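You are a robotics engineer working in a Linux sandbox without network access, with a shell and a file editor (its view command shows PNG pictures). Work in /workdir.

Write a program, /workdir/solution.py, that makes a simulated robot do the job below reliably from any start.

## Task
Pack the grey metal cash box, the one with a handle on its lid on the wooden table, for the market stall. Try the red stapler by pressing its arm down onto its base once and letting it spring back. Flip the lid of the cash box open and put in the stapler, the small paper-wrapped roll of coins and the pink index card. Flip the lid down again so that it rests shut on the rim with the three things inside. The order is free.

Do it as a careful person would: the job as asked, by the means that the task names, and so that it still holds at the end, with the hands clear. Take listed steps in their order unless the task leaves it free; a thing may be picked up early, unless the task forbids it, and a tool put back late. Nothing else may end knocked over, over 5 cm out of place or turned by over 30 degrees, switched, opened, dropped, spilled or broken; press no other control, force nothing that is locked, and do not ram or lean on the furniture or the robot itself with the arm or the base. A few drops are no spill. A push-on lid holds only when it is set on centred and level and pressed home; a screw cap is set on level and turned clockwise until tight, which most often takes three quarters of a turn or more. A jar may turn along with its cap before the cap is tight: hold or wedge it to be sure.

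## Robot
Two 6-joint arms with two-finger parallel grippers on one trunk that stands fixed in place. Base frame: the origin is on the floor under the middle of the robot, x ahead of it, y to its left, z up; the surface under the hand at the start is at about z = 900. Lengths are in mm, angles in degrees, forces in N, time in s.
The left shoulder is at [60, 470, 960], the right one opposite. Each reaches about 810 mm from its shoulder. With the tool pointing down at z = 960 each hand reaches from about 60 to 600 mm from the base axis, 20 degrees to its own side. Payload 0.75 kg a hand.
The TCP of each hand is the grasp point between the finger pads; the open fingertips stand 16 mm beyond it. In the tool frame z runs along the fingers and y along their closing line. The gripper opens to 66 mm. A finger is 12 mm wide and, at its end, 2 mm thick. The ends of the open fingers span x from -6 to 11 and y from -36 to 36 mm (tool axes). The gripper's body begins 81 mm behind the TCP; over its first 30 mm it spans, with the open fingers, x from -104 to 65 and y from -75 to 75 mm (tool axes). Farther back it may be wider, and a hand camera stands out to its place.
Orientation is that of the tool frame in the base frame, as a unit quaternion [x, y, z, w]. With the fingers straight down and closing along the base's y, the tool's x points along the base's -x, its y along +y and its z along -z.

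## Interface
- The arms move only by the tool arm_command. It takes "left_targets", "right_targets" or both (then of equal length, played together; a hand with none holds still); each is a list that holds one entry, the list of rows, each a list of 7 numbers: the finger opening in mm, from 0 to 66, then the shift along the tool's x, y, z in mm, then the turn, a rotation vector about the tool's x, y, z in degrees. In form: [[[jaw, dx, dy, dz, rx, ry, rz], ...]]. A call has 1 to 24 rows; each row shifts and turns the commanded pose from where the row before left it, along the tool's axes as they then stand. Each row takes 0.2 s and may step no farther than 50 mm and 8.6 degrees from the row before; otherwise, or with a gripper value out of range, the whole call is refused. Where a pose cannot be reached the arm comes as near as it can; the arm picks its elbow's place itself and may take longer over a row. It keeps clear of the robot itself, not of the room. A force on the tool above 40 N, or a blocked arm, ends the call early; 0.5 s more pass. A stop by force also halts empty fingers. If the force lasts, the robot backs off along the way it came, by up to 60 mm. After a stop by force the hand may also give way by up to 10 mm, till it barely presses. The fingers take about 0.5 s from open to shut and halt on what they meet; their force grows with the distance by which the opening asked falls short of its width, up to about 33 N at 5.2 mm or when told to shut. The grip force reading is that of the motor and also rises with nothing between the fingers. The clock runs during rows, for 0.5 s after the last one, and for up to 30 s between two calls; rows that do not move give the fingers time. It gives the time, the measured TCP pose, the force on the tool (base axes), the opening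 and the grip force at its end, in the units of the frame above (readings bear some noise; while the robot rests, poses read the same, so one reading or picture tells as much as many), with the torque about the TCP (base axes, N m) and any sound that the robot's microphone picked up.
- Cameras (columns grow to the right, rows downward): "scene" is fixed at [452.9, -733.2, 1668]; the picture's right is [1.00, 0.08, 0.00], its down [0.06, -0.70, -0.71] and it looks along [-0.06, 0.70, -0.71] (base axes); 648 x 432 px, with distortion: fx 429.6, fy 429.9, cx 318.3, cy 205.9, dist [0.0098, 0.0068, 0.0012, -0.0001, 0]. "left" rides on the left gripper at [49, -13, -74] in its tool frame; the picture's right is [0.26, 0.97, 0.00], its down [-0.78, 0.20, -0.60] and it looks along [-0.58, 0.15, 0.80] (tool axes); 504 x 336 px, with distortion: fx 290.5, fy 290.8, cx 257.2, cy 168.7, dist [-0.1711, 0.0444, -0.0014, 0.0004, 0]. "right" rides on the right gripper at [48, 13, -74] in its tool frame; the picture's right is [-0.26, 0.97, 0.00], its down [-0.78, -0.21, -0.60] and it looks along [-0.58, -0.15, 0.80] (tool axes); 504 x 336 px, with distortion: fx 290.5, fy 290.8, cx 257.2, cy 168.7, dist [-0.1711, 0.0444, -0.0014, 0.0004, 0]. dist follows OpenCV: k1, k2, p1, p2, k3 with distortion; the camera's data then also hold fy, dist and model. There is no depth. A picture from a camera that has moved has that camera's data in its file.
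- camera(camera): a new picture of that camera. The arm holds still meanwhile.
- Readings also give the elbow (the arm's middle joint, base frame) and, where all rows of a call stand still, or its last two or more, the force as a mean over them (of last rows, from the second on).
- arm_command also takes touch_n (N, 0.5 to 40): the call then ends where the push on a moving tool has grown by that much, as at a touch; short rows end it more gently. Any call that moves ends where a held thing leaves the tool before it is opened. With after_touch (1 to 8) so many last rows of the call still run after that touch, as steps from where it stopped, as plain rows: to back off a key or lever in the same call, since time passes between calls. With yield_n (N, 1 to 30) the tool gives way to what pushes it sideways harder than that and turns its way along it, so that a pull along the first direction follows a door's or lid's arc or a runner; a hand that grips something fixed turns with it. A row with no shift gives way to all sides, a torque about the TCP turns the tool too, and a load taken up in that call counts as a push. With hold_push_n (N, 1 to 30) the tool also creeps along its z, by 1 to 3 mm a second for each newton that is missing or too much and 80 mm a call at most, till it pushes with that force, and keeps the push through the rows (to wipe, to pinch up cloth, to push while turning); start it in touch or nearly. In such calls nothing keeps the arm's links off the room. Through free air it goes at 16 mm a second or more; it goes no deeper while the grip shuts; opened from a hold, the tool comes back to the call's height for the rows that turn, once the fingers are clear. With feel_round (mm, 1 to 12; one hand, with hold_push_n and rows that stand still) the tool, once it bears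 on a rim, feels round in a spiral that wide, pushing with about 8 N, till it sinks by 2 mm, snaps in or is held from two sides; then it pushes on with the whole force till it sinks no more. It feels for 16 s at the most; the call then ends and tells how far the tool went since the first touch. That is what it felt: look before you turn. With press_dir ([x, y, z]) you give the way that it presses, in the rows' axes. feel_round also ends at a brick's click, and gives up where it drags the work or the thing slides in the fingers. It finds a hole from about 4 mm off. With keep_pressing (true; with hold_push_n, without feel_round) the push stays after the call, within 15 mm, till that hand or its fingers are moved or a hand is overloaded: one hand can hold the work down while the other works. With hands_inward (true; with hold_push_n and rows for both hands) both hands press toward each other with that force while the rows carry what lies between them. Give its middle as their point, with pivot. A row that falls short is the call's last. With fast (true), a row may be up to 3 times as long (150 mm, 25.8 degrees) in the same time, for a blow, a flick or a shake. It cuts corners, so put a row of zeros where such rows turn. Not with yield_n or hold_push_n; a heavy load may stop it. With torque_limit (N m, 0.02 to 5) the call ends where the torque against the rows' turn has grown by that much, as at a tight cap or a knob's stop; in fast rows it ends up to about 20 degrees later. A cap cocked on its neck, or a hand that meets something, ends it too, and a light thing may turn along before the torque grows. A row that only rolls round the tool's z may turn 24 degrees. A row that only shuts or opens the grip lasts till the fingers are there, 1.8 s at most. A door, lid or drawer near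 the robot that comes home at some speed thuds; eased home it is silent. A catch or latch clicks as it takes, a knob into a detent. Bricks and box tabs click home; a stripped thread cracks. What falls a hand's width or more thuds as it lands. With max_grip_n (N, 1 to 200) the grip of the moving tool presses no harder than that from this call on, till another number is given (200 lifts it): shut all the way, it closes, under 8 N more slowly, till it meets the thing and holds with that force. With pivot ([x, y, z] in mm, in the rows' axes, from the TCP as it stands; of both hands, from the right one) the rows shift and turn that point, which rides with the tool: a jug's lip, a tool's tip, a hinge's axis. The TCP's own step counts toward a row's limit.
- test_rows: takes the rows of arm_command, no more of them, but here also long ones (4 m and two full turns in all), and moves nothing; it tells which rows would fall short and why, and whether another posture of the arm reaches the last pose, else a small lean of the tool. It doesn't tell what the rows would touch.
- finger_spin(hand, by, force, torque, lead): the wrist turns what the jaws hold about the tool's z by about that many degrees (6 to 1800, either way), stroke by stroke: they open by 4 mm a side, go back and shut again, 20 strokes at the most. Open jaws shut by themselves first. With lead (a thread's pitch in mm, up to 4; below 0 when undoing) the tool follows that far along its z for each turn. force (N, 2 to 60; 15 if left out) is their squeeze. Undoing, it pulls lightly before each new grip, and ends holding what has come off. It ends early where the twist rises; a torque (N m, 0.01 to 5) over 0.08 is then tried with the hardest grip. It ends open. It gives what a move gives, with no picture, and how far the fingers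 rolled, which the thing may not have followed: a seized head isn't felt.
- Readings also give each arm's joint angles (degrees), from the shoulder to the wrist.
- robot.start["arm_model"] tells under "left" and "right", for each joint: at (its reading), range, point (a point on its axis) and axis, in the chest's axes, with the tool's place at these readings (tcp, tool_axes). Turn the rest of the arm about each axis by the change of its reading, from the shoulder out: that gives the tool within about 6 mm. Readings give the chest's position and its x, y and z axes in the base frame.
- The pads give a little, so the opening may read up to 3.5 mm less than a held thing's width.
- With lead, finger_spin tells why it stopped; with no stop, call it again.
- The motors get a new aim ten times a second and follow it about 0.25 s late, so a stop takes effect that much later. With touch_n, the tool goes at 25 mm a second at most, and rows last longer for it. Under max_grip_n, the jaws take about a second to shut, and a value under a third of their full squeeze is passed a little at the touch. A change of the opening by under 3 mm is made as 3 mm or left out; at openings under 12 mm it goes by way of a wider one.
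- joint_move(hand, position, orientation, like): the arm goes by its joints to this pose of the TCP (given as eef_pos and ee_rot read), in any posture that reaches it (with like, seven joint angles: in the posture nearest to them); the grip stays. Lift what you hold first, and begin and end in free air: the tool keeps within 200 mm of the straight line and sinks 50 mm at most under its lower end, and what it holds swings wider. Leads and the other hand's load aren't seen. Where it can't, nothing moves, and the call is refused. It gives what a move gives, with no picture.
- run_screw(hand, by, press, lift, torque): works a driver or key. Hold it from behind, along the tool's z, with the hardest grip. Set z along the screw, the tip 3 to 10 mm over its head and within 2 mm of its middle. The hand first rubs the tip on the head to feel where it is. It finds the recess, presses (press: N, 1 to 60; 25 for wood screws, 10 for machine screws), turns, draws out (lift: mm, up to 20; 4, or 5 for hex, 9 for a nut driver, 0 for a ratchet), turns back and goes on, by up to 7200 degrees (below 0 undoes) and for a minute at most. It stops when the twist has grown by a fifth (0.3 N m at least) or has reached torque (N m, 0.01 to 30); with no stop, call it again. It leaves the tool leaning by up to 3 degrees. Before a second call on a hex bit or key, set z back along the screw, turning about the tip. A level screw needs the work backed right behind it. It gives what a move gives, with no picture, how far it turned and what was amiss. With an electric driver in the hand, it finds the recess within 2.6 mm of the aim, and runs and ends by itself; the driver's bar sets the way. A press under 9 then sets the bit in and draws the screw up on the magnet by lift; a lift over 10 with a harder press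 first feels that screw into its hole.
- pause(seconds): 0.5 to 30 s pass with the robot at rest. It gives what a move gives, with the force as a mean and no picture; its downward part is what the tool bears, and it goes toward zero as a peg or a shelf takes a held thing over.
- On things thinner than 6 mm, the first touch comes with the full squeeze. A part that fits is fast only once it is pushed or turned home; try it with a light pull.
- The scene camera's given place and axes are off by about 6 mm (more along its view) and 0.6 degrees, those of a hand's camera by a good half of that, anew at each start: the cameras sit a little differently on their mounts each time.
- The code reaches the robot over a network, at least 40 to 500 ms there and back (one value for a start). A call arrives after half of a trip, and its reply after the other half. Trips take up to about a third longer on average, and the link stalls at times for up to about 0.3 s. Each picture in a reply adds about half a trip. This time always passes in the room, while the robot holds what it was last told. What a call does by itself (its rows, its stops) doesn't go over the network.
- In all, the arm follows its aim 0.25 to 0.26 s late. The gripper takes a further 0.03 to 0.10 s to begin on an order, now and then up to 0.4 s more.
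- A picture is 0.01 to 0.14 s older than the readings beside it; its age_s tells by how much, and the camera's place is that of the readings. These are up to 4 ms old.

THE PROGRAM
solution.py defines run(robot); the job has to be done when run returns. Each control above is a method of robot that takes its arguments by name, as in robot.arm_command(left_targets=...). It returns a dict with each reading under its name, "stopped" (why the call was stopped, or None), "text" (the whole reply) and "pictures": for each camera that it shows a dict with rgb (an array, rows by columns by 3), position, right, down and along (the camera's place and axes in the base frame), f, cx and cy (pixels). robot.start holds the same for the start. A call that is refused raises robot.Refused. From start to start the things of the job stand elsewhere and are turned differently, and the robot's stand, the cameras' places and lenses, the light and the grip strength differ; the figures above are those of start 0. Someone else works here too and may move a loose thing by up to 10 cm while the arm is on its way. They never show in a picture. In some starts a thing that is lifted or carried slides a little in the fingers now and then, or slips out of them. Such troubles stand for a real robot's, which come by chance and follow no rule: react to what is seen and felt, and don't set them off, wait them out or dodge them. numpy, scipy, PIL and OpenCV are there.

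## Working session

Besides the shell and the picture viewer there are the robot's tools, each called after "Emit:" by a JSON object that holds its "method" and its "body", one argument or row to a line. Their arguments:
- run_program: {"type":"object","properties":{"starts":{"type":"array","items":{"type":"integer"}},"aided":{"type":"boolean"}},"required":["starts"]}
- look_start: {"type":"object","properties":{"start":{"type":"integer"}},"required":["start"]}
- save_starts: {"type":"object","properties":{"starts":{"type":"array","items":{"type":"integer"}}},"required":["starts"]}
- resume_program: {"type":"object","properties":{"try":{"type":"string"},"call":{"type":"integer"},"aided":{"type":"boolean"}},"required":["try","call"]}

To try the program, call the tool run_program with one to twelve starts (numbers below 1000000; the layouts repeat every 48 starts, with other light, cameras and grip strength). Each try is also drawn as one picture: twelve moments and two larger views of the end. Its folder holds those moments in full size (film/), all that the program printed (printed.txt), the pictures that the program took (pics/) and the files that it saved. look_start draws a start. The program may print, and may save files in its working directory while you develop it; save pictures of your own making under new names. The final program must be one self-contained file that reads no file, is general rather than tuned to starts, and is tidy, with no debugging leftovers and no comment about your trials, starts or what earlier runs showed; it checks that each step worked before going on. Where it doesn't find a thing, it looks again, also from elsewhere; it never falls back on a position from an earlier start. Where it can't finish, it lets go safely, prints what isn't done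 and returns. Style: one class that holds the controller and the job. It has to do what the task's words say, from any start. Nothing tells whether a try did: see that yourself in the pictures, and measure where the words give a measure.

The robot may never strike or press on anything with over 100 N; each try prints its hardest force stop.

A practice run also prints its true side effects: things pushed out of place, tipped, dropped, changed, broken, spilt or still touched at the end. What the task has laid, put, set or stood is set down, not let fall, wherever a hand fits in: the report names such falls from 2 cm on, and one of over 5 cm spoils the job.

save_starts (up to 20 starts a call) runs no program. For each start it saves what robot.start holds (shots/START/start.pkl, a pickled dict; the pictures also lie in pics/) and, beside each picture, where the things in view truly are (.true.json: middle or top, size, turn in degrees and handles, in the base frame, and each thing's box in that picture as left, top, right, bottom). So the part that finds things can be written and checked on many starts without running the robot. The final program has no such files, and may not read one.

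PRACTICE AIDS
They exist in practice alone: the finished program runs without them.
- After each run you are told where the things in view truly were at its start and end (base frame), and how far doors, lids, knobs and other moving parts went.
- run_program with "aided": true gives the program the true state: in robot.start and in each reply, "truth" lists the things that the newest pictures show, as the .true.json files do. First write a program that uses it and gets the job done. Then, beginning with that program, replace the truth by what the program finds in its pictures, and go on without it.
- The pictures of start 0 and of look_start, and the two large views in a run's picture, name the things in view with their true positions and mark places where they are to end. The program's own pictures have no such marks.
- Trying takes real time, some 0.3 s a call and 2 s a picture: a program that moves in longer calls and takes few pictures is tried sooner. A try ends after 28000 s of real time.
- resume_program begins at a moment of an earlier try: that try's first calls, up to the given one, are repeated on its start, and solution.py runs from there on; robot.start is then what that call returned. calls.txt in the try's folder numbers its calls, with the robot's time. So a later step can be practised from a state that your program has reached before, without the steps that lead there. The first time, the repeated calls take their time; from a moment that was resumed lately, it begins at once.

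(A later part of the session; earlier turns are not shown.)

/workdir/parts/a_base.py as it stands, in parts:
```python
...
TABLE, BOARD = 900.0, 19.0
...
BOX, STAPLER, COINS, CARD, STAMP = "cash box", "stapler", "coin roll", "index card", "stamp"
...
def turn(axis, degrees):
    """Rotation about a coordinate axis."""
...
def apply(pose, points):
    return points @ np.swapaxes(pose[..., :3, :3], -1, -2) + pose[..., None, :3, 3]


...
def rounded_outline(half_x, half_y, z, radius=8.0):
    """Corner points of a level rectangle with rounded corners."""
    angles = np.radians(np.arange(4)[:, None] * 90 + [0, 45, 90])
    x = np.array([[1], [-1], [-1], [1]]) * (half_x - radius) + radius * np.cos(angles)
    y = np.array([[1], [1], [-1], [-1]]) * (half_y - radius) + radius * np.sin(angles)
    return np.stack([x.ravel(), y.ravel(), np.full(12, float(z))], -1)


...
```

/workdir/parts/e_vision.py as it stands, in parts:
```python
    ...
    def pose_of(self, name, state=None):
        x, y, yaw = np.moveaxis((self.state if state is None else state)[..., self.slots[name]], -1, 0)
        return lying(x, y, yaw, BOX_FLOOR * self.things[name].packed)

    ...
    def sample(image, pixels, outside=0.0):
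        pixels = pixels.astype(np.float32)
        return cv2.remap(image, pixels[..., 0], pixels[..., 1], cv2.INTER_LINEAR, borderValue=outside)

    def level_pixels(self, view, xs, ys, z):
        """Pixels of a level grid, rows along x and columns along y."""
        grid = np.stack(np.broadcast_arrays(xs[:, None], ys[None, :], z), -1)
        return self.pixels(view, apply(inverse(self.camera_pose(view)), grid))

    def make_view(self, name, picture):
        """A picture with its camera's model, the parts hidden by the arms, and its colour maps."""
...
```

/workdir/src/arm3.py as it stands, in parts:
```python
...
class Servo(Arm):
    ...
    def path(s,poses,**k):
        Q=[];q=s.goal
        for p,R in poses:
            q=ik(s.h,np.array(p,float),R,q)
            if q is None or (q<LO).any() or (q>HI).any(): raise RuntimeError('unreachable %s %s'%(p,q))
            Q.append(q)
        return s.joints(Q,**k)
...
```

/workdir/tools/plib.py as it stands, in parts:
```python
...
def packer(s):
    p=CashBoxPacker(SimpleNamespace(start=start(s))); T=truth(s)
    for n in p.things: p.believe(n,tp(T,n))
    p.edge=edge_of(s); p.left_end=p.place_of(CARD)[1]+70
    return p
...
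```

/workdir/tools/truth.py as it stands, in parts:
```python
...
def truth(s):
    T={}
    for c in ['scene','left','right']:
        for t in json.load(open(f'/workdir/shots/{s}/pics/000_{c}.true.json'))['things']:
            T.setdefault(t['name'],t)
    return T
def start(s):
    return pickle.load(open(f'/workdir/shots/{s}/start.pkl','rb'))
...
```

```bash
cd /workdir; cat parts/j_card.py parts/k_lid.py; cat tools/devlog.py tools/build.py
```

```text
    # ------------------------------------------------------------------- card
    # The card is slid part way over the table's edge, pinched there by its faces, and laid
    # into the box with its far edge first.

    def drag_poses(self, y, *leaning):
        """Poses of the tool and of the card, from over where it lies to over the table's edge."""
        x, start, yaw = self.place_of(CARD)
        y, *leaning = columns(y, *leaning)
        shares, heights = np.r_[0, np.linspace(0, 1, 6), 1], np.r_[60, np.ones(6), 60]
        x, y = x + shares * (self.edge + CARD_INSIDE - x), start + shares * (y - start)
        return lying(x + 12, y, 0, heights) @ aimed(*leaning) @ tips(), lying(x, y, yaw)

    def pinch_poses(self, card, out, aside, azimuth, dip, flip):
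        """Tool poses on the way to the card and away with it, and the tool's pose in the held card's frame."""
        point = shift(self.edge - out, card[..., Y, 3] + aside, TABLE + 0.5)
        pinch = shift(z=10) @ point @ sidelong(azimuth, dip, flip) @ tips()
        poses = stacked(pinch @ shift(z=-BACK_OFF), pinch @ shift(z=-25), pinch, shift(z=LIFT + 20) @ pinch)
        return poses, inverse(card) @ point @ sidelong(azimuth, 0, flip) @ tips()

    def pinch_slacks(self, arm, card, values, blocks):
        poses, grasp = self.pinch_poses(card, *values)
        point = apply(grasp @ inverse(tips()), np.zeros((1, 3)))[..., 0, :]
        inset = np.minimum(63.5 - abs(point[..., X]), 38 - abs(point[..., Y]))
        fingers = self.hand_balls(GRIPS[CARD].taking)
        centres = apply(inverse(card) @ poses[..., 2, :, :], fingers[:, :3])
        room = (self.distances(centres, np.eye(4), (63.5, 38, 1)) - fingers[:, 3]).min(-1)
        lever = np.cross(grasp[..., :3, Z], point)[..., Z]
        slacks = self.slacks(arm, poses, GRIPS[CARD].taking, blocks) + [(inset - 8) / 7, room / 6]
        return slacks, (lever / 50) ** 2, grasp

    def laying_poses(self, grasp, x, y, yaw, dip):
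        """Poses of the card, on its far edge in the box, and of the tool: over it, there and backed off."""
        azimuth = bearing(grasp[..., Y, Z], grasp[..., X, Z])
        far = 63.5 * abs(grasp[..., X, Z]) + 38 * abs(grasp[..., Y, Z])
        edge = turn(Z, azimuth) @ shift(far)
        card = self.in_box(x, y, yaw) @ edge @ turn(Y, dip) @ inverse(edge)
        tool = card @ grasp
        return card, stacked(shift(z=LIFT) @ tool, tool, tool @ shift(z=-BACK_OFF))

    def laying_slacks(self, arm, grasp, values, blocks):
        card, poses = self.laying_poses(grasp, *values)
        slacks = self.slacks(arm, poses, GRIPS[CARD].leaving, blocks)
        slacks.append(self.thing_slack(CARD, stacked(self.in_box(*values[:3]), card, shift(z=LIFT) @ card), blocks) + 0.25)
        height = card[..., Z, 3] - TABLE - BOX_FLOOR
        return slacks + [(45 - height) / 15]

    def plan_laying(self, arm):
        blocks = self.blocks(self.lid, [CARD])
        return self.plans(lambda arm, *values: (self.laying_slacks(arm, inverse(arm.grip), values, blocks), 0),
                          LAYING, [arm])

    def plan_pinch(self, without=(), arms=None):
        """Plans to pinch the card where it lies and to lay it into the box."""
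        blocks = self.blocks(LID_OPEN, [CARD, *without])

        def recipe(arm, *values):
            slacks, dislike, grasp = self.pinch_slacks(arm, self.pose_of(CARD), values[:5], blocks)
            return slacks + self.laying_slacks(arm, grasp, values[5:], blocks), dislike

        return self.plans(recipe, PINCH + LAYING, arms)

    def plan_drag(self, without=()):
        """Plans to slide the card to a place from which one of the arms can pack it."""
        blocks, (_, start, yaw) = self.blocks(LID_OPEN, [CARD, *without]), self.place_of(CARD)

        def way_slack(y):
            return self.thing_slack(CARD, self.drag_poses(y, 0, 0, 0)[1][..., 2:, :, :], blocks)

        def onward(arm, y, *values):
            card = lying(self.edge + CARD_INSIDE, y, yaw)
            slacks, dislike, grasp = self.pinch_slacks(arm, card, values[:5], blocks)
            slacks += self.laying_slacks(arm, grasp, values[5:], blocks) + [way_slack(y)]
            return slacks, dislike + abs(y - start) / 300

        def recipe(arm, azimuth, tilt, roll):
            poses = self.drag_poses(pinch.values[0], azimuth, tilt, roll)[0]
            return self.slacks(arm, poses, 0, blocks, touch={"table": 30}), (tilt / 25) ** 2

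        pinch = self.best(self.plans(onward, [(start - 330, start)] + PINCH + LAYING), "the card cannot be packed")
        plans = self.plans(recipe, [(-180, 180), (0, 30), (-200, 200)])
        for plan in plans:
            plan.values, plan.pinch = np.r_[pinch.values[0], plan.values], pinch
            plan.cost += pinch.cost
        return plans

    # -------------------------------------------------------------------- lid
    # From the box's front the lid is lifted by its lip and pulled over by its front wall.
    # From behind the hinge it is swung by its handle.

    def rim_poses(self, marks, along, azimuth, dip, high_azimuth, high_dip, flip):
        """Tool poses with the lower fingertip at marks: a lid angle, a radius and a height over the lid's rim."""
        along, azimuth, dip, high_azimuth, high_dip, flip = columns(along, azimuth, dip, high_azimuth, high_dip, flip)
        angle, radius, height = np.transpose(marks)
        share = np.clip((angle - 10) / 60, 0, 1)
        point = hinged(angle) @ shift(along, HINGE_Y + radius, HINGE_Z + height) @ turn(X, -angle)
        leaning = sidelong(azimuth + share * (high_azimuth - azimuth) - 90, dip + share * (high_dip - dip), flip)
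        return self.pose_of(BOX) @ point @ leaning @ tips(0, (2 * np.round(flip) - 1) * HOOK_JAW / 2)

    def lid_slacks(self, arm, poses, angles, jaw, without, reach):
        """Slacks of tool poses with the lid at as many angles; the fingers may touch it as far as they reach."""
        blocks = self.blocks(0, ["lid", *without])
        slacks = self.slacks(arm, poses, jaw, blocks, touch={BOX: reach})
        balls = self.hand_balls(jaw)
        balls = balls[TIP - balls[:, Z] > 60]
        centres = apply(inverse(self.pose_of(BOX) @ hinged(angles)) @ poses, balls[:, :3])
        return slacks + [(self.distances(centres, shift(z=67), (125, 87, 15)) - balls[:, 3] - 3).min((-2, -1)) / 10]

    def hook_poses(self, side, *values):
        poses = self.rim_poses(HOOK_MARKS, np.where(side < 0, -23, 23), *values)
        return np.concatenate([poses[..., :1, :, :] @ shift(z=-BACK_OFF), poses, poses[..., -1:, :, :] @ shift(z=-BACK_OFF)], -3)

    def plan_hook(self, without=()):
        angles = np.r_[0, np.array(HOOK_MARKS)[:, 0].clip(0, 90), LID_OPEN]

        def recipe(arm, side, azimuth, dip, *values):
            slacks = self.lid_slacks(arm, self.hook_poses(side, azimuth, dip, *values), angles, HOOK_JAW, without, 50)
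            return slacks, (azimuth / 45) ** 2 + ((dip - 15) / 20) ** 2 + (values[0] / 90) ** 2

        return self.plans(recipe, [(-1, 1), (-50, 50), (12, 32), (-55, 55), (5, 35), (0, 1)])

    def handle_poses(self, angles, backs, along, pitch, flip):
        """Tool poses at the handle, for lid angles and distances of the fingertips from the lid."""
        along, pitch, flip = columns(along, pitch, flip)
        grip = shift(along, 0, LID_TOP + 5 * abs(np.sin(np.radians(pitch)))) @ downward(pitch, 0, flip) @ tips(np.array(backs))
        return self.pose_of(BOX) @ hinged(np.array(angles)) @ grip

    def plan_handle(self, without=()):
        angles, backs = np.r_[0, np.linspace(0, 96, 9), 96], np.r_[40, np.zeros(9), 40]

        def recipe(arm, along, pitch, flip):
            slacks = self.lid_slacks(arm, self.handle_poses(angles, backs, along, pitch, flip), angles, 24, without, 0)
            return slacks, (along / 30) ** 2 + (pitch / 80) ** 2

        return self.plans(recipe, [(-18, 18), (-62, 62), (0, 1)])

    def pull_poses(self, along, azimuth, dip, top_azimuth, top_dip, flip):
        """Tool poses that pinch the open lid's front wall, pull it over and lower it on the lower finger."""
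        angles = np.array([LID_OPEN, LID_OPEN, 88, 70])
        wide, azimuths, dips, flips = columns(along, top_azimuth, top_dip, flip)
        point = hinged(angles) @ shift(wide, HINGE_Y + 168, HINGE_Z + 13) @ turn(X, 0.65 * (angles - LID_OPEN) - angles)
        pulls = self.pose_of(BOX) @ point @ sidelong(azimuths - 90, dips, flips) @ tips(np.array([BACK_OFF, 0, 0, 0]))
        lowering = self.rim_poses(LOWERING_MARKS, along, azimuth, dip, top_azimuth, 12, flip)
        return np.concatenate([pulls, lowering], -3)

    def plan_pull(self, without=()):
        angles = np.r_[LID_OPEN, LID_OPEN, 88, 70, np.array(LOWERING_MARKS)[:, 0]]

        def recipe(arm, along, azimuth, dip, top_azimuth, top_dip, flip):
            poses = self.pull_poses(along, azimuth, dip, top_azimuth, top_dip, flip)
            slacks = self.lid_slacks(arm, poses, angles, HOOK_JAW, without, 50)
            return slacks, (azimuth / 70) ** 2 + (top_azimuth / 60) ** 2 + ((top_dip - 15) / 40) ** 2 + ((abs(along) - 70) / 30) ** 2

        return self.plans(recipe, [(-95, 95), (-50, 50), (18, 30), (-50, 50), (-5, 30), (0, 1)])

    def grip_lid(self, arm, least, most):
        self.set_jaw(arm, 0)
        self.check_grip(arm, "lid", least, most)

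    def lift_by_lip(self, plan):
        arm = plan.arm
        poses = self.prepare(arm, BOX, partial(self.hook_poses, *plan.values))
        self.set_jaw(arm, HOOK_JAW)
        self.glide(arm, poses[1] @ shift(z=-16))
        self.settle(arm, 1.0)
        self.glide(arm, poses[1], 5, False)
        self.glide(arm, poses[2], 6, False)
        self.glide(arm, poses[3], 8, False)
        self.glide(arm, poses[4:-1], 14, False)
        self.glide(arm, poses[-1], free=False)

    def swing(self, arm, start, angles):
        """Take the gripped handle along its arc, from one lid angle through others."""
        box = self.pose_of(BOX)
        self.glide(arm, box @ hinged(np.array(angles) - start) @ inverse(box) @ arm.held, 10, False)

    def lift_by_handle(self, plan):
        arm = plan.arm
        poses = self.prepare(arm, BOX, lambda: self.handle_poses([0, 0], [40, 0], *plan.values))
        self.set_jaw(arm, 26)
        self.glide(arm, shift(z=11) @ poses[1])
        self.settle(arm, 1.0)
        self.sink(arm, 21, 3)
        self.grip_lid(arm, 5, 14)
        arm.held = self.tool(arm)
        self.swing(arm, 0, [4, 8, 12])
        self.check_grip(arm, "lid", 5, 14)
        self.swing(arm, 0, np.linspace(16, 96, 17))
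        self.check_grip(arm, "lid", 5, 14)
        self.set_jaw(arm, 30)
        self.glide(arm, self.tool_at(arm, arm.goal) @ shift(z=-45), 8, False)

    def lower_by_handle(self, plan):
        arm = plan.arm
        poses = self.prepare(arm, BOX, lambda: self.handle_poses([96, 96], [45, 0], *plan.values))
        self.set_jaw(arm, 32)
        self.glide(arm, poses[1], 6)
        self.settle(arm)
        self.grip_lid(arm, 5, 14)
        arm.held = self.tool(arm)
        self.swing(arm, 96, np.linspace(90, 6, 15))
        self.sink(arm, 30, 6)
        self.set_jaw(arm, 26)
        self.glide(arm, self.tool_at(arm, arm.goal) @ shift(z=-45), free=False)

    def lower_by_front(self, plan):
        arm = plan.arm
        poses = self.prepare(arm, BOX, partial(self.pull_poses, *plan.values))
        self.set_jaw(arm, 40)
        self.glide(arm, poses[1] @ shift(z=-25))
        self.settle(arm)
        self.glide(arm, poses[1], 8)
        self.grip_lid(arm, 2, 10)
        self.glide(arm, poses[2:4], 12, False)
        arm.jaw = HOOK_JAW
        self.glide(arm, poses[4], 5, False)
        self.glide(arm, poses[5:-3], 14)
        self.glide(arm, poses[-3], 6)
        self.glide(arm, poses[-2], 4, False)
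        self.glide(arm, poses[-1], free=False)

    @staticmethod
    def check_grip(arm, name, least, most):
        if not least <= arm.width <= most:
            raise Setback(f"the fingers do not hold the {name}")

    def plan_lid(self, opening, without=()):
        """The best way to open or shut the lid, with the method that carries it out."""
        front, handle = self.plan_hook(without) if opening else self.plan_pull(without), self.plan_handle(without)
        for plan in front:
            plan.method = self.lift_by_lip if opening else self.lower_by_front
        for plan in handle:
            plan.method = self.lift_by_handle if opening else self.lower_by_handle
        return self.best(front + handle, "the lid is out of reach")
import pickle, faulthandler, traceback, time
np.set_printoptions(precision=1, suppress=True, linewidth=200)
class Tap:
    def __init__(s, robot): s.robot=robot; s.start=robot.start; s.Refused=robot.Refused; s.log=[('start',{},robot.start)]; s.last=robot.start; s.truth={t['name']:t for t in robot.start.get('truth',[])}
    def __getattr__(s, name):
        def call(**k):
            r=getattr(s.robot,name)(**k); s.log.append((name,k,r))
            if name!='camera': s.last=r
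            s.truth.update({t['name']:t for t in r.get('truth',[])})
            return r
        return call
def dev(robot, job, seconds=2400):
    faulthandler.dump_traceback_later(seconds, exit=True); tap=Tap(robot)
    try: job(tap)
    except Exception: print(traceback.format_exc()[-900:])
    finally: pickle.dump(tap.log,open('log.pkl','wb')); faulthandler.cancel_dump_traceback_later()
TN={BOX:'cash box',STAPLER:'stapler',COINS:'coin roll',CARD:'index card',STAMP:'rubber stamp'}
def trace(p, robot, names=('glide','sink','set_jaw','travel','approach','find')):
    """log every motion with the truth, to trace.txt"""
    out=open('trace.txt','w'); depth=[0]
    def tr(n):
        t=robot.truth.get(TN[n]); return None if t is None else np.array([*t['centre'],t['yaw'],t.get('tilt',0)])
    def wrap(name):
        f=getattr(p,name)
        def g(arm,*a,**k):
            depth[0]+=1
            try: return f(arm,*a,**k)
            finally:
                depth[0]-=1; r=robot.last; T=robot.truth
                if name in('approach','find'):
                    n=a[0]; t=tr(n); e=None if t is None else p.place_of(n)-[t[0],t[1],t[3]+180]
                    if e is not None: e[2]=wrapped(e[2],p.things[n].period if n!=BOX else 360)
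                    print(len(robot.log)-1,name,n,'err',e,file=out,flush=True)
                else:
                    s=' '.join('%s%s'%(n[:3],tr(n).astype(int).tolist()) for n in p.watch if tr(n) is not None).replace(', ',',')
                    print(len(robot.log)-1,' '*depth[0]+name,arm.name[0],'p',p.tool(arm)[:3,3],'e',(p.tool(arm)-p.tool_at(arm,arm.goal))[:3,3],'F',np.round(r[arm.name+'_ft_force']).astype(int),'el%d'%arm.read[2],'w',arm.width,'lid',T.get('cash box lid',{}).get('now'),'arm',T.get('stapler arm',{}).get('now'),s,r.get('heard',''),(r.get('stopped') or '')[:60],file=out,flush=True)
        setattr(p,name,g)
    p.watch=[BOX]; p.out=out
    for n in names: wrap(n)
    ag=p.agreement
    def agree(view,name):
        a=ag(view,name); print('  agreement',name,'%.2f'%a,file=out,flush=True); return a
    p.agreement=agree
def save(p, robot, name='state'):
    keep={k:v for k,v in vars(p).items() if k not in('robot','out') and not callable(v)}
    pickle.dump((keep,robot.truth),open('%s_%d.pkl'%(name,len(robot.log)-1),'wb')); print('saved at call',len(robot.log)-1)
def restore(robot, path):
    p=CashBoxPacker.__new__(CashBoxPacker); keep,truth=pickle.load(open(path,'rb')); vars(p).update(keep); p.robot=robot
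    robot.truth={**truth,**robot.truth}; p.note(robot.start); return p
def true_place(robot,n):
    t=robot.truth[TN[n]]; return np.array([*t['centre'][:2],t['yaw']+180])
import sys,glob
main=''.join(open(f).read() for f in sorted(glob.glob('/workdir/parts/*.py')))
if len(sys.argv)>1: main+='\n'+open('/workdir/tools/devlog.py').read()+''.join(open(f).read() for f in sys.argv[1:])
open('/workdir/solution.py','w').write(main); compile(main,'s','exec'); print(main.count('\n'),'lines')
```

```bash
cd /workdir; cat exp/f4.py exp/f5.py exp/raw.py; cat tools/plib.py tools/t_lid.py tools/truth.py tools/fake.py; python3 tools/truth.py
```

```text
def job(robot):
    p=CashBoxPacker(robot); trace(p,robot)
    for a in p.arms.values(): p.anchor(a)
    p.survey(); J=66.0
    def poses(marks,along,az,dip,flip):
        y,z=np.transpose(marks); along,az,dip,flip=columns(along,az,dip,flip)
        return p.pose_of(BOX)@shift(along,y,z)@sidelong(az-90,dip,flip)@tips(0,(2*np.round(flip)-1)*J/2)
    def recipe(arm,az,dip,flip):
        P=poses([(125,60),(100,27),(85,27),(80,90)],0,az,dip,flip)
        return p.slacks(arm,P,J,p.blocks(0,['lid']),touch={BOX:50}), (az/30)**2+((dip-15)/10)**2
    for _ in range(3):
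        try:
            q=p.best(p.plans(recipe,[(-45,45),(14,24),(0,1)]),'no'); arm=q.arm
            pre=lambda: poses([(125,60)],0,*q.values)
            planned=p.place_of(BOX); p.find(arm,BOX,p.joints_for(arm,pre()[0])); p.check_unmoved(BOX,planned)
            p.travel(arm,p.joints_for(arm,pre()[0])); p.settle(arm); v=p.picture(arm.name); p.observe(v); p.agreement(v,BOX)
            if abs(wrapped(p.place_of(BOX)-true_place(robot,BOX))).max()<12: break
        except Setback as e: print(e)
    off=p.place_of(BOX)-true_place(robot,BOX); print(arm.name,q.values,wrapped(off)); p.q=q; p.off=off; save(p,robot)
    for a in (0,75,100,125,148):
        p.state[p.slots[BOX]]=true_place(robot,BOX)+off
        P=poses([(100,60),(100,27),(90,27),(83,27)],14,*q.values)
        p.glide(arm,P[1]); p.glide(arm,P[2],5); p.glide(arm,P[3],3,False); z0=p.tool(arm)[2,3]; b0=true_place(robot,BOX)
        B=p.pose_of(BOX)[:3,:3]; p.heard=''
        if a==0: p.glide(arm,poses([(83,58),(77,85)],14,*q.values),5,False); r=robot.last
        else:
            steps=[(0,0,a),(0,-9,72-a),(0,0,0)]; rows=[[J]+(arm.command[:3,:3].T@B@s).tolist()+[0,0,0] for s in steps]
            r=robot.arm_command(**{arm.name+'_targets':[rows]},fast=True); p.note(r)
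            arm.command=shift(*(B@[0,-9,72]))@arm.command; arm.goal=p.true_joints(arm)
            if r['stopped']: print(r['stopped'][:60]); p.anchor(arm)
        T=robot.truth; lid=T['cash box lid']['now']
        print(a,'dz %.0f'%(p.tool(arm)[2,3]-z0),'lid',lid,'tilt',T['cash box']['tilt'],'moved',B.T[:2,:2]@(true_place(robot,BOX)-b0)[:2],p.heard,'t%.1f'%r['time'])
        if lid>2 or 'click' in p.heard: break
        if T['cash box']['tilt']>0: p.glide(arm,shift(z=-25)@p.tool(arm),6,False)
        p.glide(arm,p.tool(arm)@shift(z=-25),free=False)
def run(robot): dev(robot,job,1500)
import glob
def job(robot):
    p=restore(robot,glob.glob('/workdir/runs/027_start%d/state_*.pkl'%S)[0]); trace(p,robot); q=p.q; arm=q.arm; J=66.0
    def poses(marks,along,az,dip,flip):
        y,z=np.transpose(marks); along,az,dip,flip=columns(along,az,dip,flip)
        return p.pose_of(BOX)@shift(along,y,z)@sidelong(az-90,dip,flip)@tips(0,(2*np.round(flip)-1)*J/2)
    lid=lambda: robot.truth['cash box lid']['now']
    def trial(z,steps,label):
        p.state[p.slots[BOX]]=true_place(robot,BOX)+p.off; B=p.pose_of(BOX)[:3,:3]
        P=poses([(100,z),(92,z),(84,z)],14,*q.values)
        p.glide(arm,P[0]); p.glide(arm,P[1],5); p.glide(arm,P[2],3,False); z0=p.tool(arm)[2,3]; b0=true_place(robot,BOX); p.heard=''
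        rows=[[J]+(arm.command[:3,:3].T@B@s).tolist()+[0,0,0] for s in steps]
        r=robot.arm_command(**{arm.name+'_targets':[rows]},fast=True); p.note(r)
        arm.command=shift(*(B@np.sum(steps,0)))@arm.command; arm.goal=p.true_joints(arm)
        if r['stopped']: print(r['stopped'][:60]); p.anchor(arm)
        T=robot.truth; popped=lid()>2
        print(label,z,'dz %.0f'%(p.tool(arm)[2,3]-z0),'lid',lid(),'tilt',T['cash box']['tilt'],'moved',B.T[:2,:2]@(true_place(robot,BOX)-b0)[:2],p.heard,end=' ')
        p.state[p.slots[BOX]]=true_place(robot,BOX)+p.off
        if popped or T['cash box']['tilt']>0: p.glide(arm,poses([(80,56)],14,*q.values),5,False)
        p.glide(arm,p.tool(arm)@shift(z=-30),4,free=False); p.state[p.slots[BOX]]=true_place(robot,BOX)+p.off
        print('| rest',lid(),p.heard,end=' ')
        if lid()>0.05:
            p.glide(arm,poses([(110,100),(60,92)],14,*q.values))
            for _ in range(14):
                p.glide(arm,shift(z=-3)@p.tool_at(arm,arm.goal),free=False); print('%.1f/%d'%(lid(),robot.last[arm.name+'_ft_force'][2]),end=' ')
                if lid()<0.05: break
            p.glide(arm,poses([(60,100),(110,100)],14,*q.values)); print(p.heard,end='')
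        print(); return popped
    for label,z,make,As in TRIALS:
        for a in As:
            if not trial(z,make(a,z),'%s %d'%(label,a)): break
def run(robot): dev(robot,job,1500)
plain=lambda a,z:[(0,-2,a),(0,-8,95-z-a),(0,0,0)]
S=504
TRIALS=[('plain',22,plain,(149,135,120)),('plain',38,plain,(149,135)),('rev',46,lambda a,z:[(0,0,-50),(0,-2,a),(0,-8,145-z-a),(0,0,0)],(149,130,110))]
import numpy as np
from scipy.spatial.transform import Rotation as R
np.set_printoptions(precision=1, suppress=True, linewidth=200)
class Raw:
    """moves in the box frame (y to the front), on a resumed try"""
    def __init__(s,robot,h,jaw):
        s.robot,s.h,s.jaw=robot,h,jaw; st=robot.start; s.T={t['name']:t for t in st['truth']}
        s.B=R.from_euler('z',s.T['cash box']['yaw']+180,degrees=True).as_matrix(); s.b0=np.array(s.T['cash box']['centre'])
        s.M=R.from_quat(st[h+'_ee_rot']).as_matrix(); s.p0=np.array(st[h+'_eef_pos']); s.r=st
    def go(s,steps,say=True,**k):
        rows=[]
        for st in steps:
            st=list(st)+[0]*(6-len(st))
            if len(st)>6: s.jaw=st[6]
            w=s.M.T@s.B@st[3:6]; rows.append([float(s.jaw)]+(s.M.T@s.B@st[:3]).tolist()+w.tolist()); s.M=s.M@R.from_rotvec(np.radians(w)).as_matrix()
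        r=s.r=s.robot.arm_command(**{s.h+'_targets':[rows]},**k); h=s.h
        s.T.update({t['name']:t for t in r['truth']}); b=s.T['cash box']; s.lid=s.T['cash box lid']['now']
        s.d=s.B.T@(r[h+'_eef_pos']-s.p0)
        if say: print(str(steps).replace(' ','')[:40],'d',s.d,'F',np.round(s.B.T@r[h+'_ft_force']).astype(int),'w',r[h+'_grip_width'],'lid',s.lid,np.round(s.B.T@(b['centre']-s.b0)).astype(int),b['yaw'],b['tilt'],r.get('heard',''),(r['stopped'] or '')[:70])
        return r
from vis import *
def packer(s):
    p=CashBoxPacker(SimpleNamespace(start=start(s))); T=truth(s)
    for n in p.things: p.believe(n,tp(T,n))
    p.edge=edge_of(s); p.left_end=p.place_of(CARD)[1]+70
    return p
def show(plans):
    try: plans=plans()
    except Setback as e: return '%-9s'%'  xxx'
    return ' '.join('%4.1f'%q.cost if q.slack>=0 else '  - ' for q in plans)
from plib import *
W=(STAPLER,COINS)
for s in range(int(sys.argv[1]),48,2):
    p=packer(s); t=time.time(); b=p.place_of(BOX)
    print('%2d %4d %4d %4d'%(s,b[0],b[1],wrapped(b[2]+90)),'press',show(p.plan_press),'|hook',show(p.plan_hook),'/',show(lambda:p.plan_hook(W)),'|hand',show(p.plan_handle),'/',show(lambda:p.plan_handle(W)),'|pull',show(lambda:p.plan_pull(W)),'%.0fs'%(time.time()-t),flush=True)
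import json,pickle,numpy as np
def truth(s):
    T={}
    for c in ['scene','left','right']:
        for t in json.load(open(f'/workdir/shots/{s}/pics/000_{c}.true.json'))['things']:
            T.setdefault(t['name'],t)
    return T
def start(s):
    return pickle.load(open(f'/workdir/shots/{s}/start.pkl','rb'))
if __name__=='__main__':
  for s in range(48):
    T=truth(s); d=start(s)
    f=lambda n:'%4d %4d %4d'%(*T[n]['centre'][:2],T[n]['yaw']) if n in T else 'None'
    sc=T.get('postal scale',{}).get('centre')
    print('%2d'%s,'box',f('cash box'),'|stap',f('stapler'),'|coin',f('coin roll'),'|card',f('index card'),'|stamp',f('rubber stamp'),'|scale',sc and sc[:2], 'cam',d['pictures']['scene']['position'].round().astype(int), T['cash box']['size'], T['cash box']['foot_top_z'][0])
# kinematic stand-in for the robot (no physics; pictures are the start's)
import sys; sys.path[:0]=['/workdir/tools']
from truth import *
from scipy.spatial.transform import Rotation as R_
class Fake:
    class Refused(Exception): pass
    def __init__(s,n):
        s.start=start(n); s.r={k:v for k,v in s.start.items() if k!='pictures'}; s.r['stopped']=None; s.pose={h:(np.array(s.r[h+'_eef_pos'],float),R_.from_quat(s.r[h+'_ee_rot'])) for h in('left','right')}
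    def reply(s):
        for h,(p,R) in s.pose.items(): s.r[h+'_eef_pos']=p.tolist(); s.r[h+'_ee_rot']=R.as_quat().tolist()
        return dict(s.r)
    def joint_move(s,hand,position,orientation): s.pose[hand]=(np.array(position),R_.from_quat(orientation)); return s.reply()
    def arm_command(s,**k):
        for h in s.pose:
            for w in k.get(h+'_targets',[[]])[0]:
                assert np.linalg.norm(w[1:4])<=50 and np.linalg.norm(w[4:])<=8.6 and 0<=w[0]<=66,w
                p,R=s.pose[h]; s.pose[h]=(p+R.apply(w[1:4]),R*R_.from_rotvec(w[4:],degrees=True)); s.r[h+'_grip_width']=w[0]; s.r['time']+=.2
        s.r['time']+=.8; return s.reply()
    def camera(s,camera):
        pic=dict(s.start['pictures'][camera])
        if camera!='scene':
            p0,R0=np.array(s.start[camera+'_eef_pos']),R_.from_quat(s.start[camera+'_ee_rot']); p,R=s.pose[camera]; D=R*R0.inv()
            pic['position']=p+D.apply(pic['position']-p0)
            for a in('right','down','along'): pic[a]=D.apply(pic[a])
        return {'pictures':{camera:pic}}
if __name__=='__main__':
    import os; os.chdir('/tmp'); exec(open('/workdir/solution.py').read()); run(Fake(int(sys.argv[1])))
 0 box  549 -229 -177 |stap  382  -22  -33 |coin  319 -398  -97 |card  384  185  127 |stamp  350 -480   90 |scale [420.0, -710.0] cam [ 453 -733 1668] [250.0, 168.0, 53.0] 900.0
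 1 box  492  -13  172 |stap  350  147  163 |coin  417 -268  -51 |card  331  347  110 |stamp  350 -281   90 |scale [420.0, -610.0] cam [ 406 -580 1822] [250.0, 168.0, 53.0] 900.0
 2 box  534   53    3 |stap  435  232   -9 |coin  361    6   94 |card  442  423   43 |stamp  400 -217   90 |scale [470.0, -560.0] cam [ 675 -634 1793] [250.0, 168.0, 53.0] 900.0
 3 box  560  -80  -90 |stap  421   94   -3 |coin  449 -129  -90 |card  460  256   44 |stamp  400 -330   90 |scale [470.0, -560.0] cam [-146  530 1652] [250.0, 168.0, 53.0] 900.0
 4 box  591 -108 -162 |stap  412  144  143 |coin  365 -274  110 |card  352  322   11 |stamp  350 -380   90 |scale [420.0, -610.0] cam [  -5  527 1753] [250.0, 168.0, 53.0] 900.0
 5 box  636 -202  -87 |stap  485   57  -95 |coin  410 -199  -99 |card  422  261   91 |stamp  450 -382   90 |scale [520.0, -710.0] cam [ 352 -705 1721] [250.0, 168.0, 53.0] 900.0
 6 box  561  -69   -4 |stap  398  117  156 |coin  387 -292  -80 |card  402  276 -113 |stamp  400 -380   90 |scale [470.0, -610.0] cam [-142 -544 1617] [250.0, 168.0, 53.0] 900.0
 7 box  620 -119   -3 |stap  422  -54   89 |coin  384 -240  168 |card  395  235  -39 |stamp  400 -430   90 |scale [470.0, -660.0] cam [ 752 -574 1786] [250.0, 168.0, 53.0] 900.0
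 8 box  553 -199   82 |stap  387   21 -119 |coin  392 -288  108 |card  400  140    0 |stamp  400 -430   90 |scale [470.0, -660.0] cam [ 202  543 1836] [250.0, 168.0, 53.0] 900.0
 9 box  594 -108  170 |stap  367   33  -87 |coin  347 -165  142 |card  392  183   -6 |stamp  350 -380   90 |scale [420.0, -610.0] cam [  78 -446 1850] [250.0, 168.0, 53.0] 900.0
10 box  569 -138    5 |stap  340  -29  -45 |coin  399 -308   81 |card  375  219   46 |stamp  350 -380   90 |scale [420.0, -610.0] cam [ 696 -735 1574] [250.0, 168.0, 53.0] 900.0
11 box  547 -167  -86 |stap  395  -26   96 |coin  354 -207  -99 |card  409  217  117 |stamp  400 -430   90 |scale [470.0, -660.0] cam [-353 -644 1916] [250.0, 168.0, 53.0] 900.0
12 box  492 -119   90 |stap  352   99  132 |coin  357 -175  151 |card  383  277 -164 |stamp  350 -380   90 |scale [420.0, -710.0] cam [ -30 -644 1651] [250.0, 168.0, 53.0] 900.0
13 box  522 -211   79 |stap  469   67 -116 |coin  389 -213   90 |card  398  215  147 |stamp  400 -430   90 |scale [470.0, -660.0] cam [ 649 -742 1594] [250.0, 168.0, 53.0] 900.0
14 box  590 -195  180 |stap  449    4 -153 |coin  465 -320   10 |card  412  176    7 |stamp  400 -430   90 |scale [470.0, -660.0] cam [ 746 -538 1811] [250.0, 168.0, 53.0] 900.0
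15 box  499 -247  -88 |stap  409   58 -154 |coin  357 -110  -44 |card  353  213  164 |stamp  350 -384   90 |scale [420.0, -710.0] cam [ 255 -857 2038] [250.0, 168.0, 53.0] 900.0
16 box  573 -196 -174 |stap  331  -24  -80 |coin  331 -316   98 |card  388  156  101 |stamp  350 -478   90 |scale [420.0, -810.0] cam [ 514 -758 1618] [250.0, 168.0, 53.0] 900.0
17 box  459   56   14 |stap  453  243  -20 |coin  427 -137   17 |card  417  398   22 |stamp  400 -217   90 |scale [470.0, -560.0] cam [ 651  518 1865] [250.0, 168.0, 53.0] 900.0
18 box  439   65   91 |stap  345  272   39 |coin  422 -157  136 |card  355  416 -171 |stamp  350 -212   90 |scale [420.0, -560.0] cam [ 302 -568 1888] [250.0, 168.0, 53.0] 900.0
19 box  533 -168   95 |stap  377  114  166 |coin  374 -149 -136 |card  343  278    6 |stamp  350 -380   90 |scale [420.0, -610.0] cam [ 573 -724 1634] [250.0, 168.0, 53.0] 900.0
20 box  503  -76  -62 |stap  386  203  -10 |coin  321 -112   48 |card  355  314  157 |stamp  350 -274   90 |scale [420.0, -610.0] cam [ 517 -786 1557] [250.0, 168.0, 53.0] 900.0
21 box  556 -213 -176 |stap  389   -8   27 |coin  311 -271 -106 |card  340  125   77 |stamp  350 -481   90 |scale [420.0, -810.0] cam [-185 -415 1698] [250.0, 168.0, 53.0] 900.0
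22 box  607 -278  173 |stap  367 -148  -70 |coin  358 -332  -96 |card  349   98    6 |stamp  350 -576   90 |scale None cam [ 558 -460 1848] [250.0, 168.0, 53.0] 900.0
23 box  603 -232  175 |stap  360 -134  -20 |coin  383 -332   73 |card  379  188  -91 |stamp  350 -480   90 |scale None cam [ 474 -585 1749] [250.0, 168.0, 53.0] 900.0
24 box  490  -78   -3 |stap  434  117  138 |coin  410 -239   27 |card  437  279  164 |stamp  400 -330   90 |scale [470.0, -560.0] cam [ 824  618 1651] [250.0, 168.0, 53.0] 900.0
25 box  628 -207   78 |stap  508   29   -5 |coin  466 -213   85 |card  502  160  -74 |stamp  450 -468   90 |scale None cam [ 123 -536 1806] [250.0, 168.0, 53.0] 900.0
26 box  626 -173  -87 |stap  433   73  -76 |coin  479 -249   69 |card  525  286   93 |stamp  450 -380   90 |scale [520.0, -610.0] cam [ 397 -649 1788] [250.0, 168.0, 53.0] 900.0
27 box  577 -101  -77 |stap  403   33  -63 |coin  366 -122 -144 |card  445  198  -48 |stamp  400 -331   90 |scale [470.0, -660.0] cam [ -99 -445 1746] [250.0, 168.0, 53.0] 900.0
28 box  538  -70   12 |stap  470  134    0 |coin  497 -265   48 |card  462  225   10 |stamp  400 -316   90 |scale [470.0, -660.0] cam [ 106  510 1822] [250.0, 168.0, 53.0] 900.0
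29 box  534 -126  -90 |stap  391  168  143 |coin  354  -83   95 |card  421  334 -126 |stamp  400 -271   90 |scale [470.0, -610.0] cam [-121 -580 1630] [250.0, 168.0, 53.0] 900.0
30 box  473 -134 -179 |stap  447   32   28 |coin  482 -281  157 |card  409  234  160 |stamp  400 -430   90 |scale [470.0, -660.0] cam [ 726 -625 1694] [250.0, 168.0, 53.0] 900.0
31 box  522 -134   91 |stap  352  -29 -128 |coin  316 -183 -151 |card  361  319 -148 |stamp  350 -380   90 |scale [420.0, -610.0] cam [ 206 -572 1810] [250.0, 168.0, 53.0] 900.0
32 box  547  -50   11 |stap  363  146  -10 |coin  392 -229  111 |card  407  305  -34 |stamp  350 -330   90 |scale [420.0, -560.0] cam [ 222 -575 1812] [250.0, 168.0, 53.0] 900.0
33 box  593  -90   12 |stap  359    6   83 |coin  377 -124   76 |card  369  224 -117 |stamp  350 -364   90 |scale [420.0, -710.0] cam [ -92 -559 1651] [250.0, 168.0, 53.0] 900.0
34 box  523  -71   -4 |stap  323   39   70 |coin  321 -229 -159 |card  385  282   49 |stamp  350 -380   90 |scale [420.0, -610.0] cam [ -84  561 1688] [250.0, 168.0, 53.0] 900.0
35 box  626 -189    1 |stap  438  -10  -34 |coin  431 -183   49 |card  441  111  -12 |stamp  400 -424   90 |scale [470.0, -760.0] cam [ 649 -623 1787] [250.0, 168.0, 53.0] 900.0
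36 box  400  -36  -20 |stap  381  167  153 |coin  422 -263 -140 |card  379  309   47 |stamp  350 -273   90 |scale [420.0, -610.0] cam [-224 -906 1803] [250.0, 168.0, 53.0] 900.0
37 box  545 -130   91 |stap  350   45  109 |coin  327 -241   23 |card  337  275   59 |stamp  350 -380   90 |scale [420.0, -610.0] cam [-128 -480 1720] [250.0, 168.0, 53.0] 900.0
38 box  561 -111  -16 |stap  364  107  -15 |coin  324 -178    6 |card  376  238  133 |stamp  350 -386   90 |scale [420.0, -710.0] cam [  -7 -598 1692] [250.0, 168.0, 53.0] 900.0
39 box  519   54 -171 |stap  485  223    1 |coin  494 -145 -127 |card  445  318  -27 |stamp  450 -235   90 |scale [520.0, -560.0] cam [ 579  532 1858] [250.0, 168.0, 53.0] 900.0
40 box  505  -60  -90 |stap  374  111  -87 |coin  358  -24    2 |card  416  378  125 |stamp  350 -270   90 |scale [420.0, -610.0] cam [  25  680 1692] [250.0, 168.0, 53.0] 900.0
41 box  527  -86   92 |stap  396  196   -7 |coin  334  -13   47 |card  356  324 -121 |stamp  350 -272   90 |scale [420.0, -610.0] cam [-169  431 1727] [250.0, 168.0, 53.0] 900.0
42 box  471   20  175 |stap  358  213  -14 |coin  388 -133  147 |card  411  386  -19 |stamp  350 -280   90 |scale [420.0, -610.0] cam [ 341 -581 1887] [250.0, 168.0, 53.0] 900.0
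43 box  527 -130  -94 |stap  358   64  100 |coin  328 -144  -51 |card  355  237  -39 |stamp  350 -377   90 |scale [420.0, -710.0] cam [-242  675 1999] [250.0, 168.0, 53.0] 900.0
44 box  642 -208  -95 |stap  491  132  -51 |coin  484 -138   84 |card  508  272   88 |stamp  450 -382   90 |scale [520.0, -710.0] cam [ 350 -641 1796] [250.0, 168.0, 53.0] 900.0
45 box  615 -111   18 |stap  363   39  135 |coin  332 -297 -140 |card  407  243   20 |stamp  350 -377   90 |scale [420.0, -710.0] cam [ 595 -783 1586] [250.0, 168.0, 53.0] 900.0
46 box  560   -4 -157 |stap  420  172    0 |coin  370 -171  -71 |card  418  277 -127 |stamp  350 -278   90 |scale [420.0, -610.0] cam [-130  388 1751] [250.0, 168.0, 53.0] 900.0
47 box  602 -211  174 |stap  330  -49   79 |coin  372 -366  -36 |card  356  181  149 |stamp  350 -480   90 |scale None cam [ 538 -710 2127] [250.0, 168.0, 53.0] 900.0
```

View /workdir/start0/pics/000_scene.png

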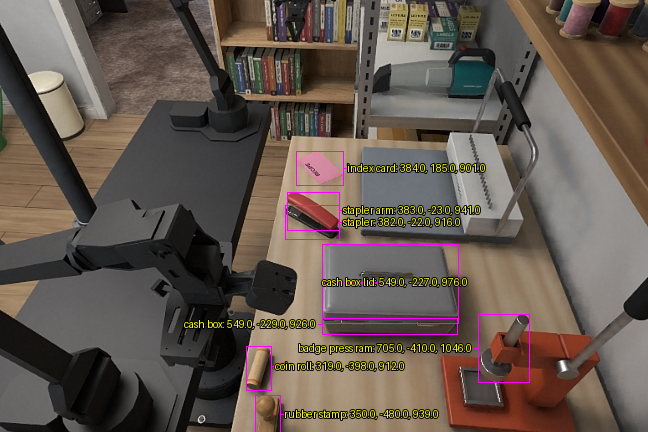

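```bash
cd /workdir; cat tools/vis.py; cat tools/mm.py; grep -h "" runs/027_start{216,168,312}/printed.txt | head -30; python3 - <<'E'
import sys; sys.path[:0]=['tools']
from truth import *
for s in (8,12,13,18,19,25,31,37,41):
    T=truth(s); print(s,{n:[int(v) for v in t['centre']] for n,t in T.items() if n not in('cash box lid','stapler arm','index card','stapler','coin roll','rubber stamp')})
E
```

```text
import sys,pickle,time,glob; sys.path[:0]=['/workdir/tools']
from truth import *
from mm import mm
exec(''.join(open(f).read() for f in sorted(glob.glob('/workdir/parts/*.py'))))
np.set_printoptions(precision=1,suppress=True,linewidth=220)
NAMES={BOX:'cash box',STAPLER:'stapler',COINS:'coin roll',CARD:'index card',STAMP:'rubber stamp'}
def tp(T,n): t=T[NAMES[n]]; return np.array([*t['centre'][:2],t['yaw']+180.])
def err(p,T,n,per=180): d=p-tp(T,n); d[2]=wrapped(d[2],per); return d
def draw(v,view,mask=False):
    im=view.rgb[...,::-1].copy()
    if mask: im[...,0]+=60*view.hidden
    im=im.clip(0,255).astype(np.uint8)
    for o,c,pts,px,n in v.thing_samples(view)+(v.finger_samples(view) if view.name!='scene' and view.jaw>60 else []):
        for u in px: cv2.circle(im,tuple(np.round(u*16).astype(int).tolist()),12,(0,255,0),-1,cv2.LINE_AA,4)
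    for n in(COINS,STAMP):
        if v.things[n].found:
            for u in v.pixels(view,apply(inverse(v.camera_pose(view))@v.pose_of(n),v.things[n].parts[0])): cv2.circle(im,tuple(np.round(u*16).astype(int).tolist()),12,(255,255,0),-1,cv2.LINE_AA,4)
    return im
def load(run):
    log=pickle.load(open(f'/workdir/runs/{run}/log.pkl','rb')); p=CashBoxPacker(SimpleNamespace(start=log[0][2])); views=[]
    for name,k,r in log[1:]:
        if name=='camera': views.append(p.make_view(k['camera'],r['pictures'][k['camera']]))
        else: p.note(r)
    return p,views
S13=[0,7,39,12,36,38,25,18,44,22,17,35]
def edge_of(s): T=truth(s); return T['rubber stamp']['centre'][0]-60
def fmt(e): return '%5.1f %5.1f %5.1f'%tuple(e)
import sys,cv2,numpy as np,os
def mm(files,out='/workdir/view/v.png',cols=3,scale=1.0):
    ims=[]
    for f in files:
        im=cv2.imread(f) if isinstance(f,str) else f
        im=cv2.resize(im,(int(648*scale),int(432*scale)),interpolation=cv2.INTER_CUBIC)
        if isinstance(f,str): cv2.putText(im,os.path.basename(f)[:-4],(3,14),0,0.5,(0,255,255),1)
        ims.append(im)
    while len(ims)%cols: ims.append(np.zeros_like(ims[0]))
    cv2.imwrite(out,np.vstack([np.hstack(ims[i:i+cols]) for i in range(0,len(ims),cols)]))
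if __name__=='__main__':
    mm(sys.argv[3:],cols=int(sys.argv[1]),scale=float(sys.argv[2]))
right [ 5.6 19.4  0.9] [-3.8 -2.5 -0.2]
saved at call 19
0 dz 43 lid 0.1 tilt 6 moved [ 0.2 -3. ]  t56.3
75 dz 45 lid 0.1 tilt 6 moved [ 0.2 -4. ]  t67.2
100 dz 49 lid 0.0 tilt 8 moved [-1.6 -5.1]  t77.9
125 dz 69 lid -0.0 tilt 0 moved [-0.8 -3.1]  t88.3
148 dz 75 lid 15.8 tilt 0 moved [-1.8 -5.1]  t97.1
right [ 0.5 17.5  0.9] [-5.  -3.3 -0.1]
saved at call 23
0 dz 48 lid 0.1 tilt 7 moved [ 1.2 -3.9]  t59.6
75 dz 45 lid 0.1 tilt 6 moved [-0.8 -3. ]  t69.0
100 dz 57 lid -0.0 tilt 0 moved [ 0.3 -6. ]  t78.1
125 dz 73 lid 15.5 tilt 0 moved [-1.9 -1.1]  t85.9
right [ 5.2 18.5  1. ] [-3.9 -3.  -0.4]
saved at call 23
0 dz 53 lid 8.6 tilt 0 moved [ 0.2 -4. ]  t62.4
8 {'cash box': [553, -199, 926], 'postal scale tare button': [384, -715, 919], 'postal scale': [470, -660, 909], 'microwave door': [56, -758, 1001]}
12 {'cash box': [492, -119, 926], 'postal scale': [420, -710, 909], 'postal scale tare button': [334, -765, 919], 'badge press ram': [705, -310, 1046]}
13 {'cash box': [522, -211, 926], 'postal scale tare button': [384, -715, 919], 'postal scale': [470, -660, 909], 'microwave door': [56, -758, 1001]}
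18 {'cash box': [439, 65, 926], 'postal scale tare button': [334, -615, 919], 'postal scale': [420, -560, 909], 'outgoing parcel': [450, -800, 934]}
19 {'cash box': [533, -168, 926], 'postal scale': [420, -610, 909], 'postal scale tare button': [334, -665, 919], 'microwave door': [6, -708, 1001], 'badge press ram': [705, -310, 1046]}
25 {'cash box': [628, -207, 926]}
31 {'cash box': [522, -134, 926], 'postal scale': [420, -610, 909], 'postal scale tare button': [334, -665, 919], 'microwave door': [6, -708, 1001], 'badge press ram': [705, -310, 1046]}
37 {'cash box': [545, -130, 926], 'postal scale': [420, -610, 909], 'postal scale tare button': [334, -665, 919], 'microwave door': [6, -708, 1001], 'badge press ram': [705, -310, 1046]}
41 {'cash box': [527, -86, 926], 'postal scale': [420, -610, 909], 'postal scale tare button': [334, -665, 919], 'microwave door': [6, -708, 1001]}
```

```bash
cd /workdir/tools; cat > t_top.py <<'E'
from plib import *
ims=[]
for s in map(int,sys.argv[1:]):
    p=packer(s); v=p.make_view('scene',start(s)['pictures']['scene'])
    xs=np.arange(900,260,-1.5); ys=np.arange(460,-510,-1.5)
    im=p.sample(v.rgb,p.level_pixels(v,xs,ys,TABLE+5))[...,::-1].clip(0,255).astype(np.uint8).copy()
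    px=lambda P:np.round(np.c_[(460-P[:,1])/1.5,(900-P[:,0])/1.5]).astype(np.int32)
    for t,c in((0,(0,255,0)),(-35,(0,255,255))):
        cv2.polylines(im,[px(apply(p.pose_of(BOX)@turn(Z,t),rounded_outline(125,84,0)))],True,c,1)
    cv2.putText(im,str(s),(5,25),0,0.9,(0,255,255),2); ims.append(im)
mm(ims,cols=3,scale=0.8)
E
python3 t_top.py 8 12 13 18 19 25 31 37 41
```

```text
(no output)
```

View /workdir/view/v.png

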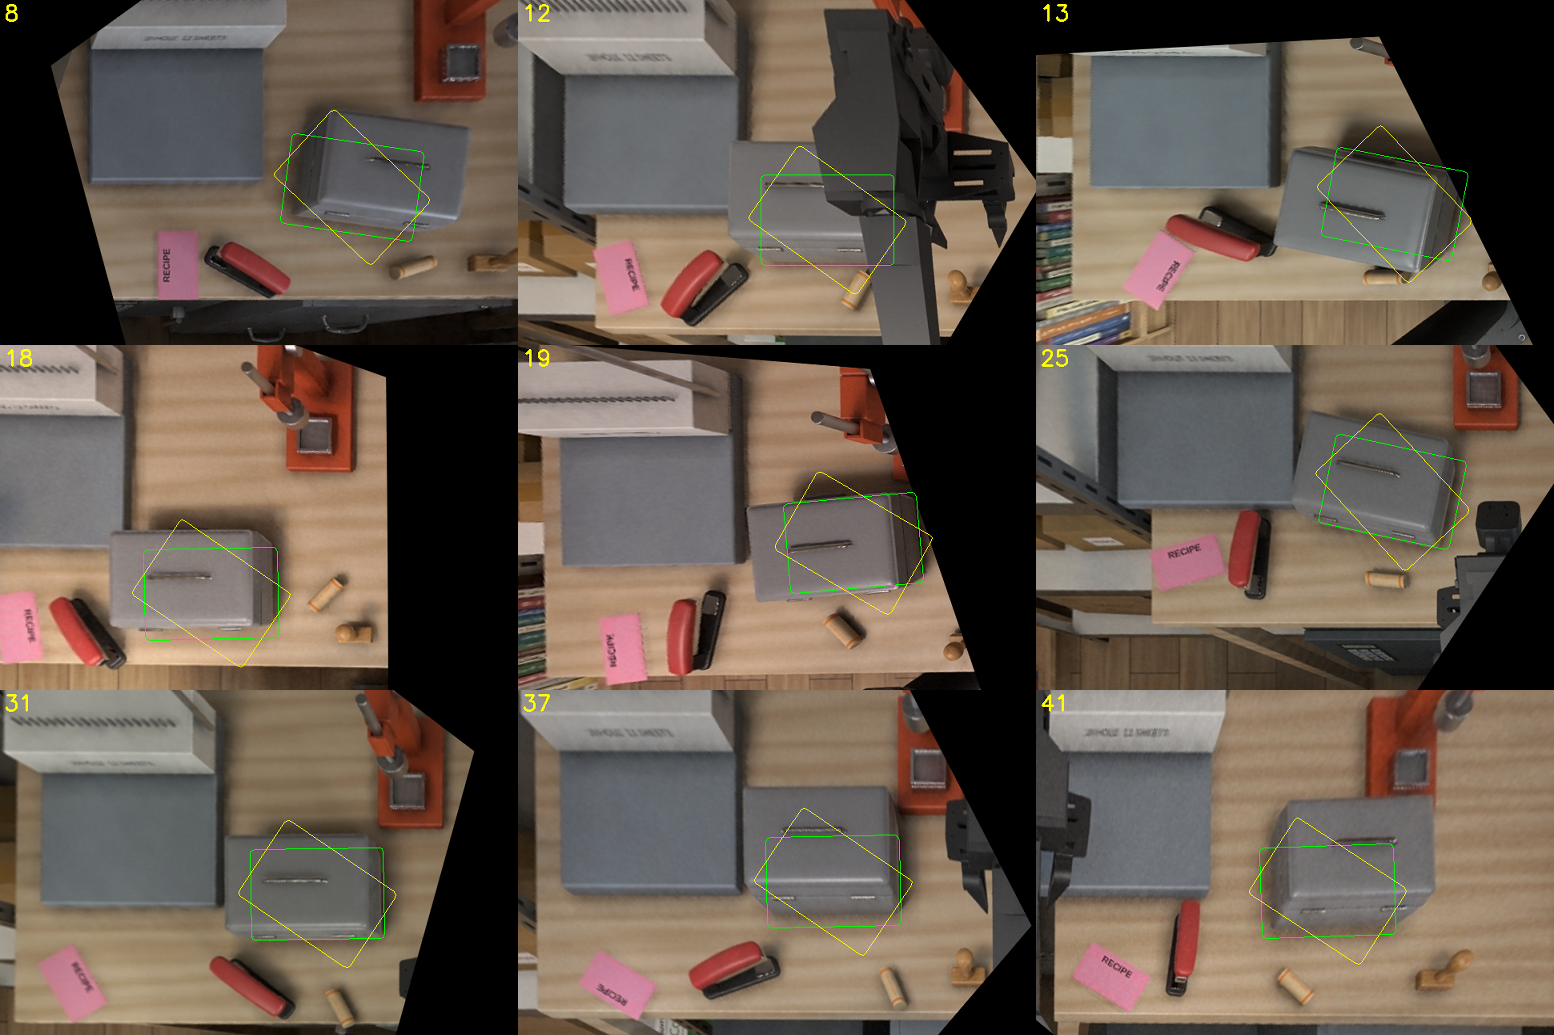

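```bash
cd /workdir/tools; sed -i 's/for t,c in((0,(0,255,0)),(-35,(0,255,255)))/for t,c in((0,(0,255,0)),)/; s/TABLE+5/TABLE+22/; s/cols=3,scale=0.8/cols=4,scale=0.6/' t_top.py; python3 t_top.py 0 1 4 9 14 16 21 22 23 30 39 42 46 47 34 10
```

```text
(no output)
```

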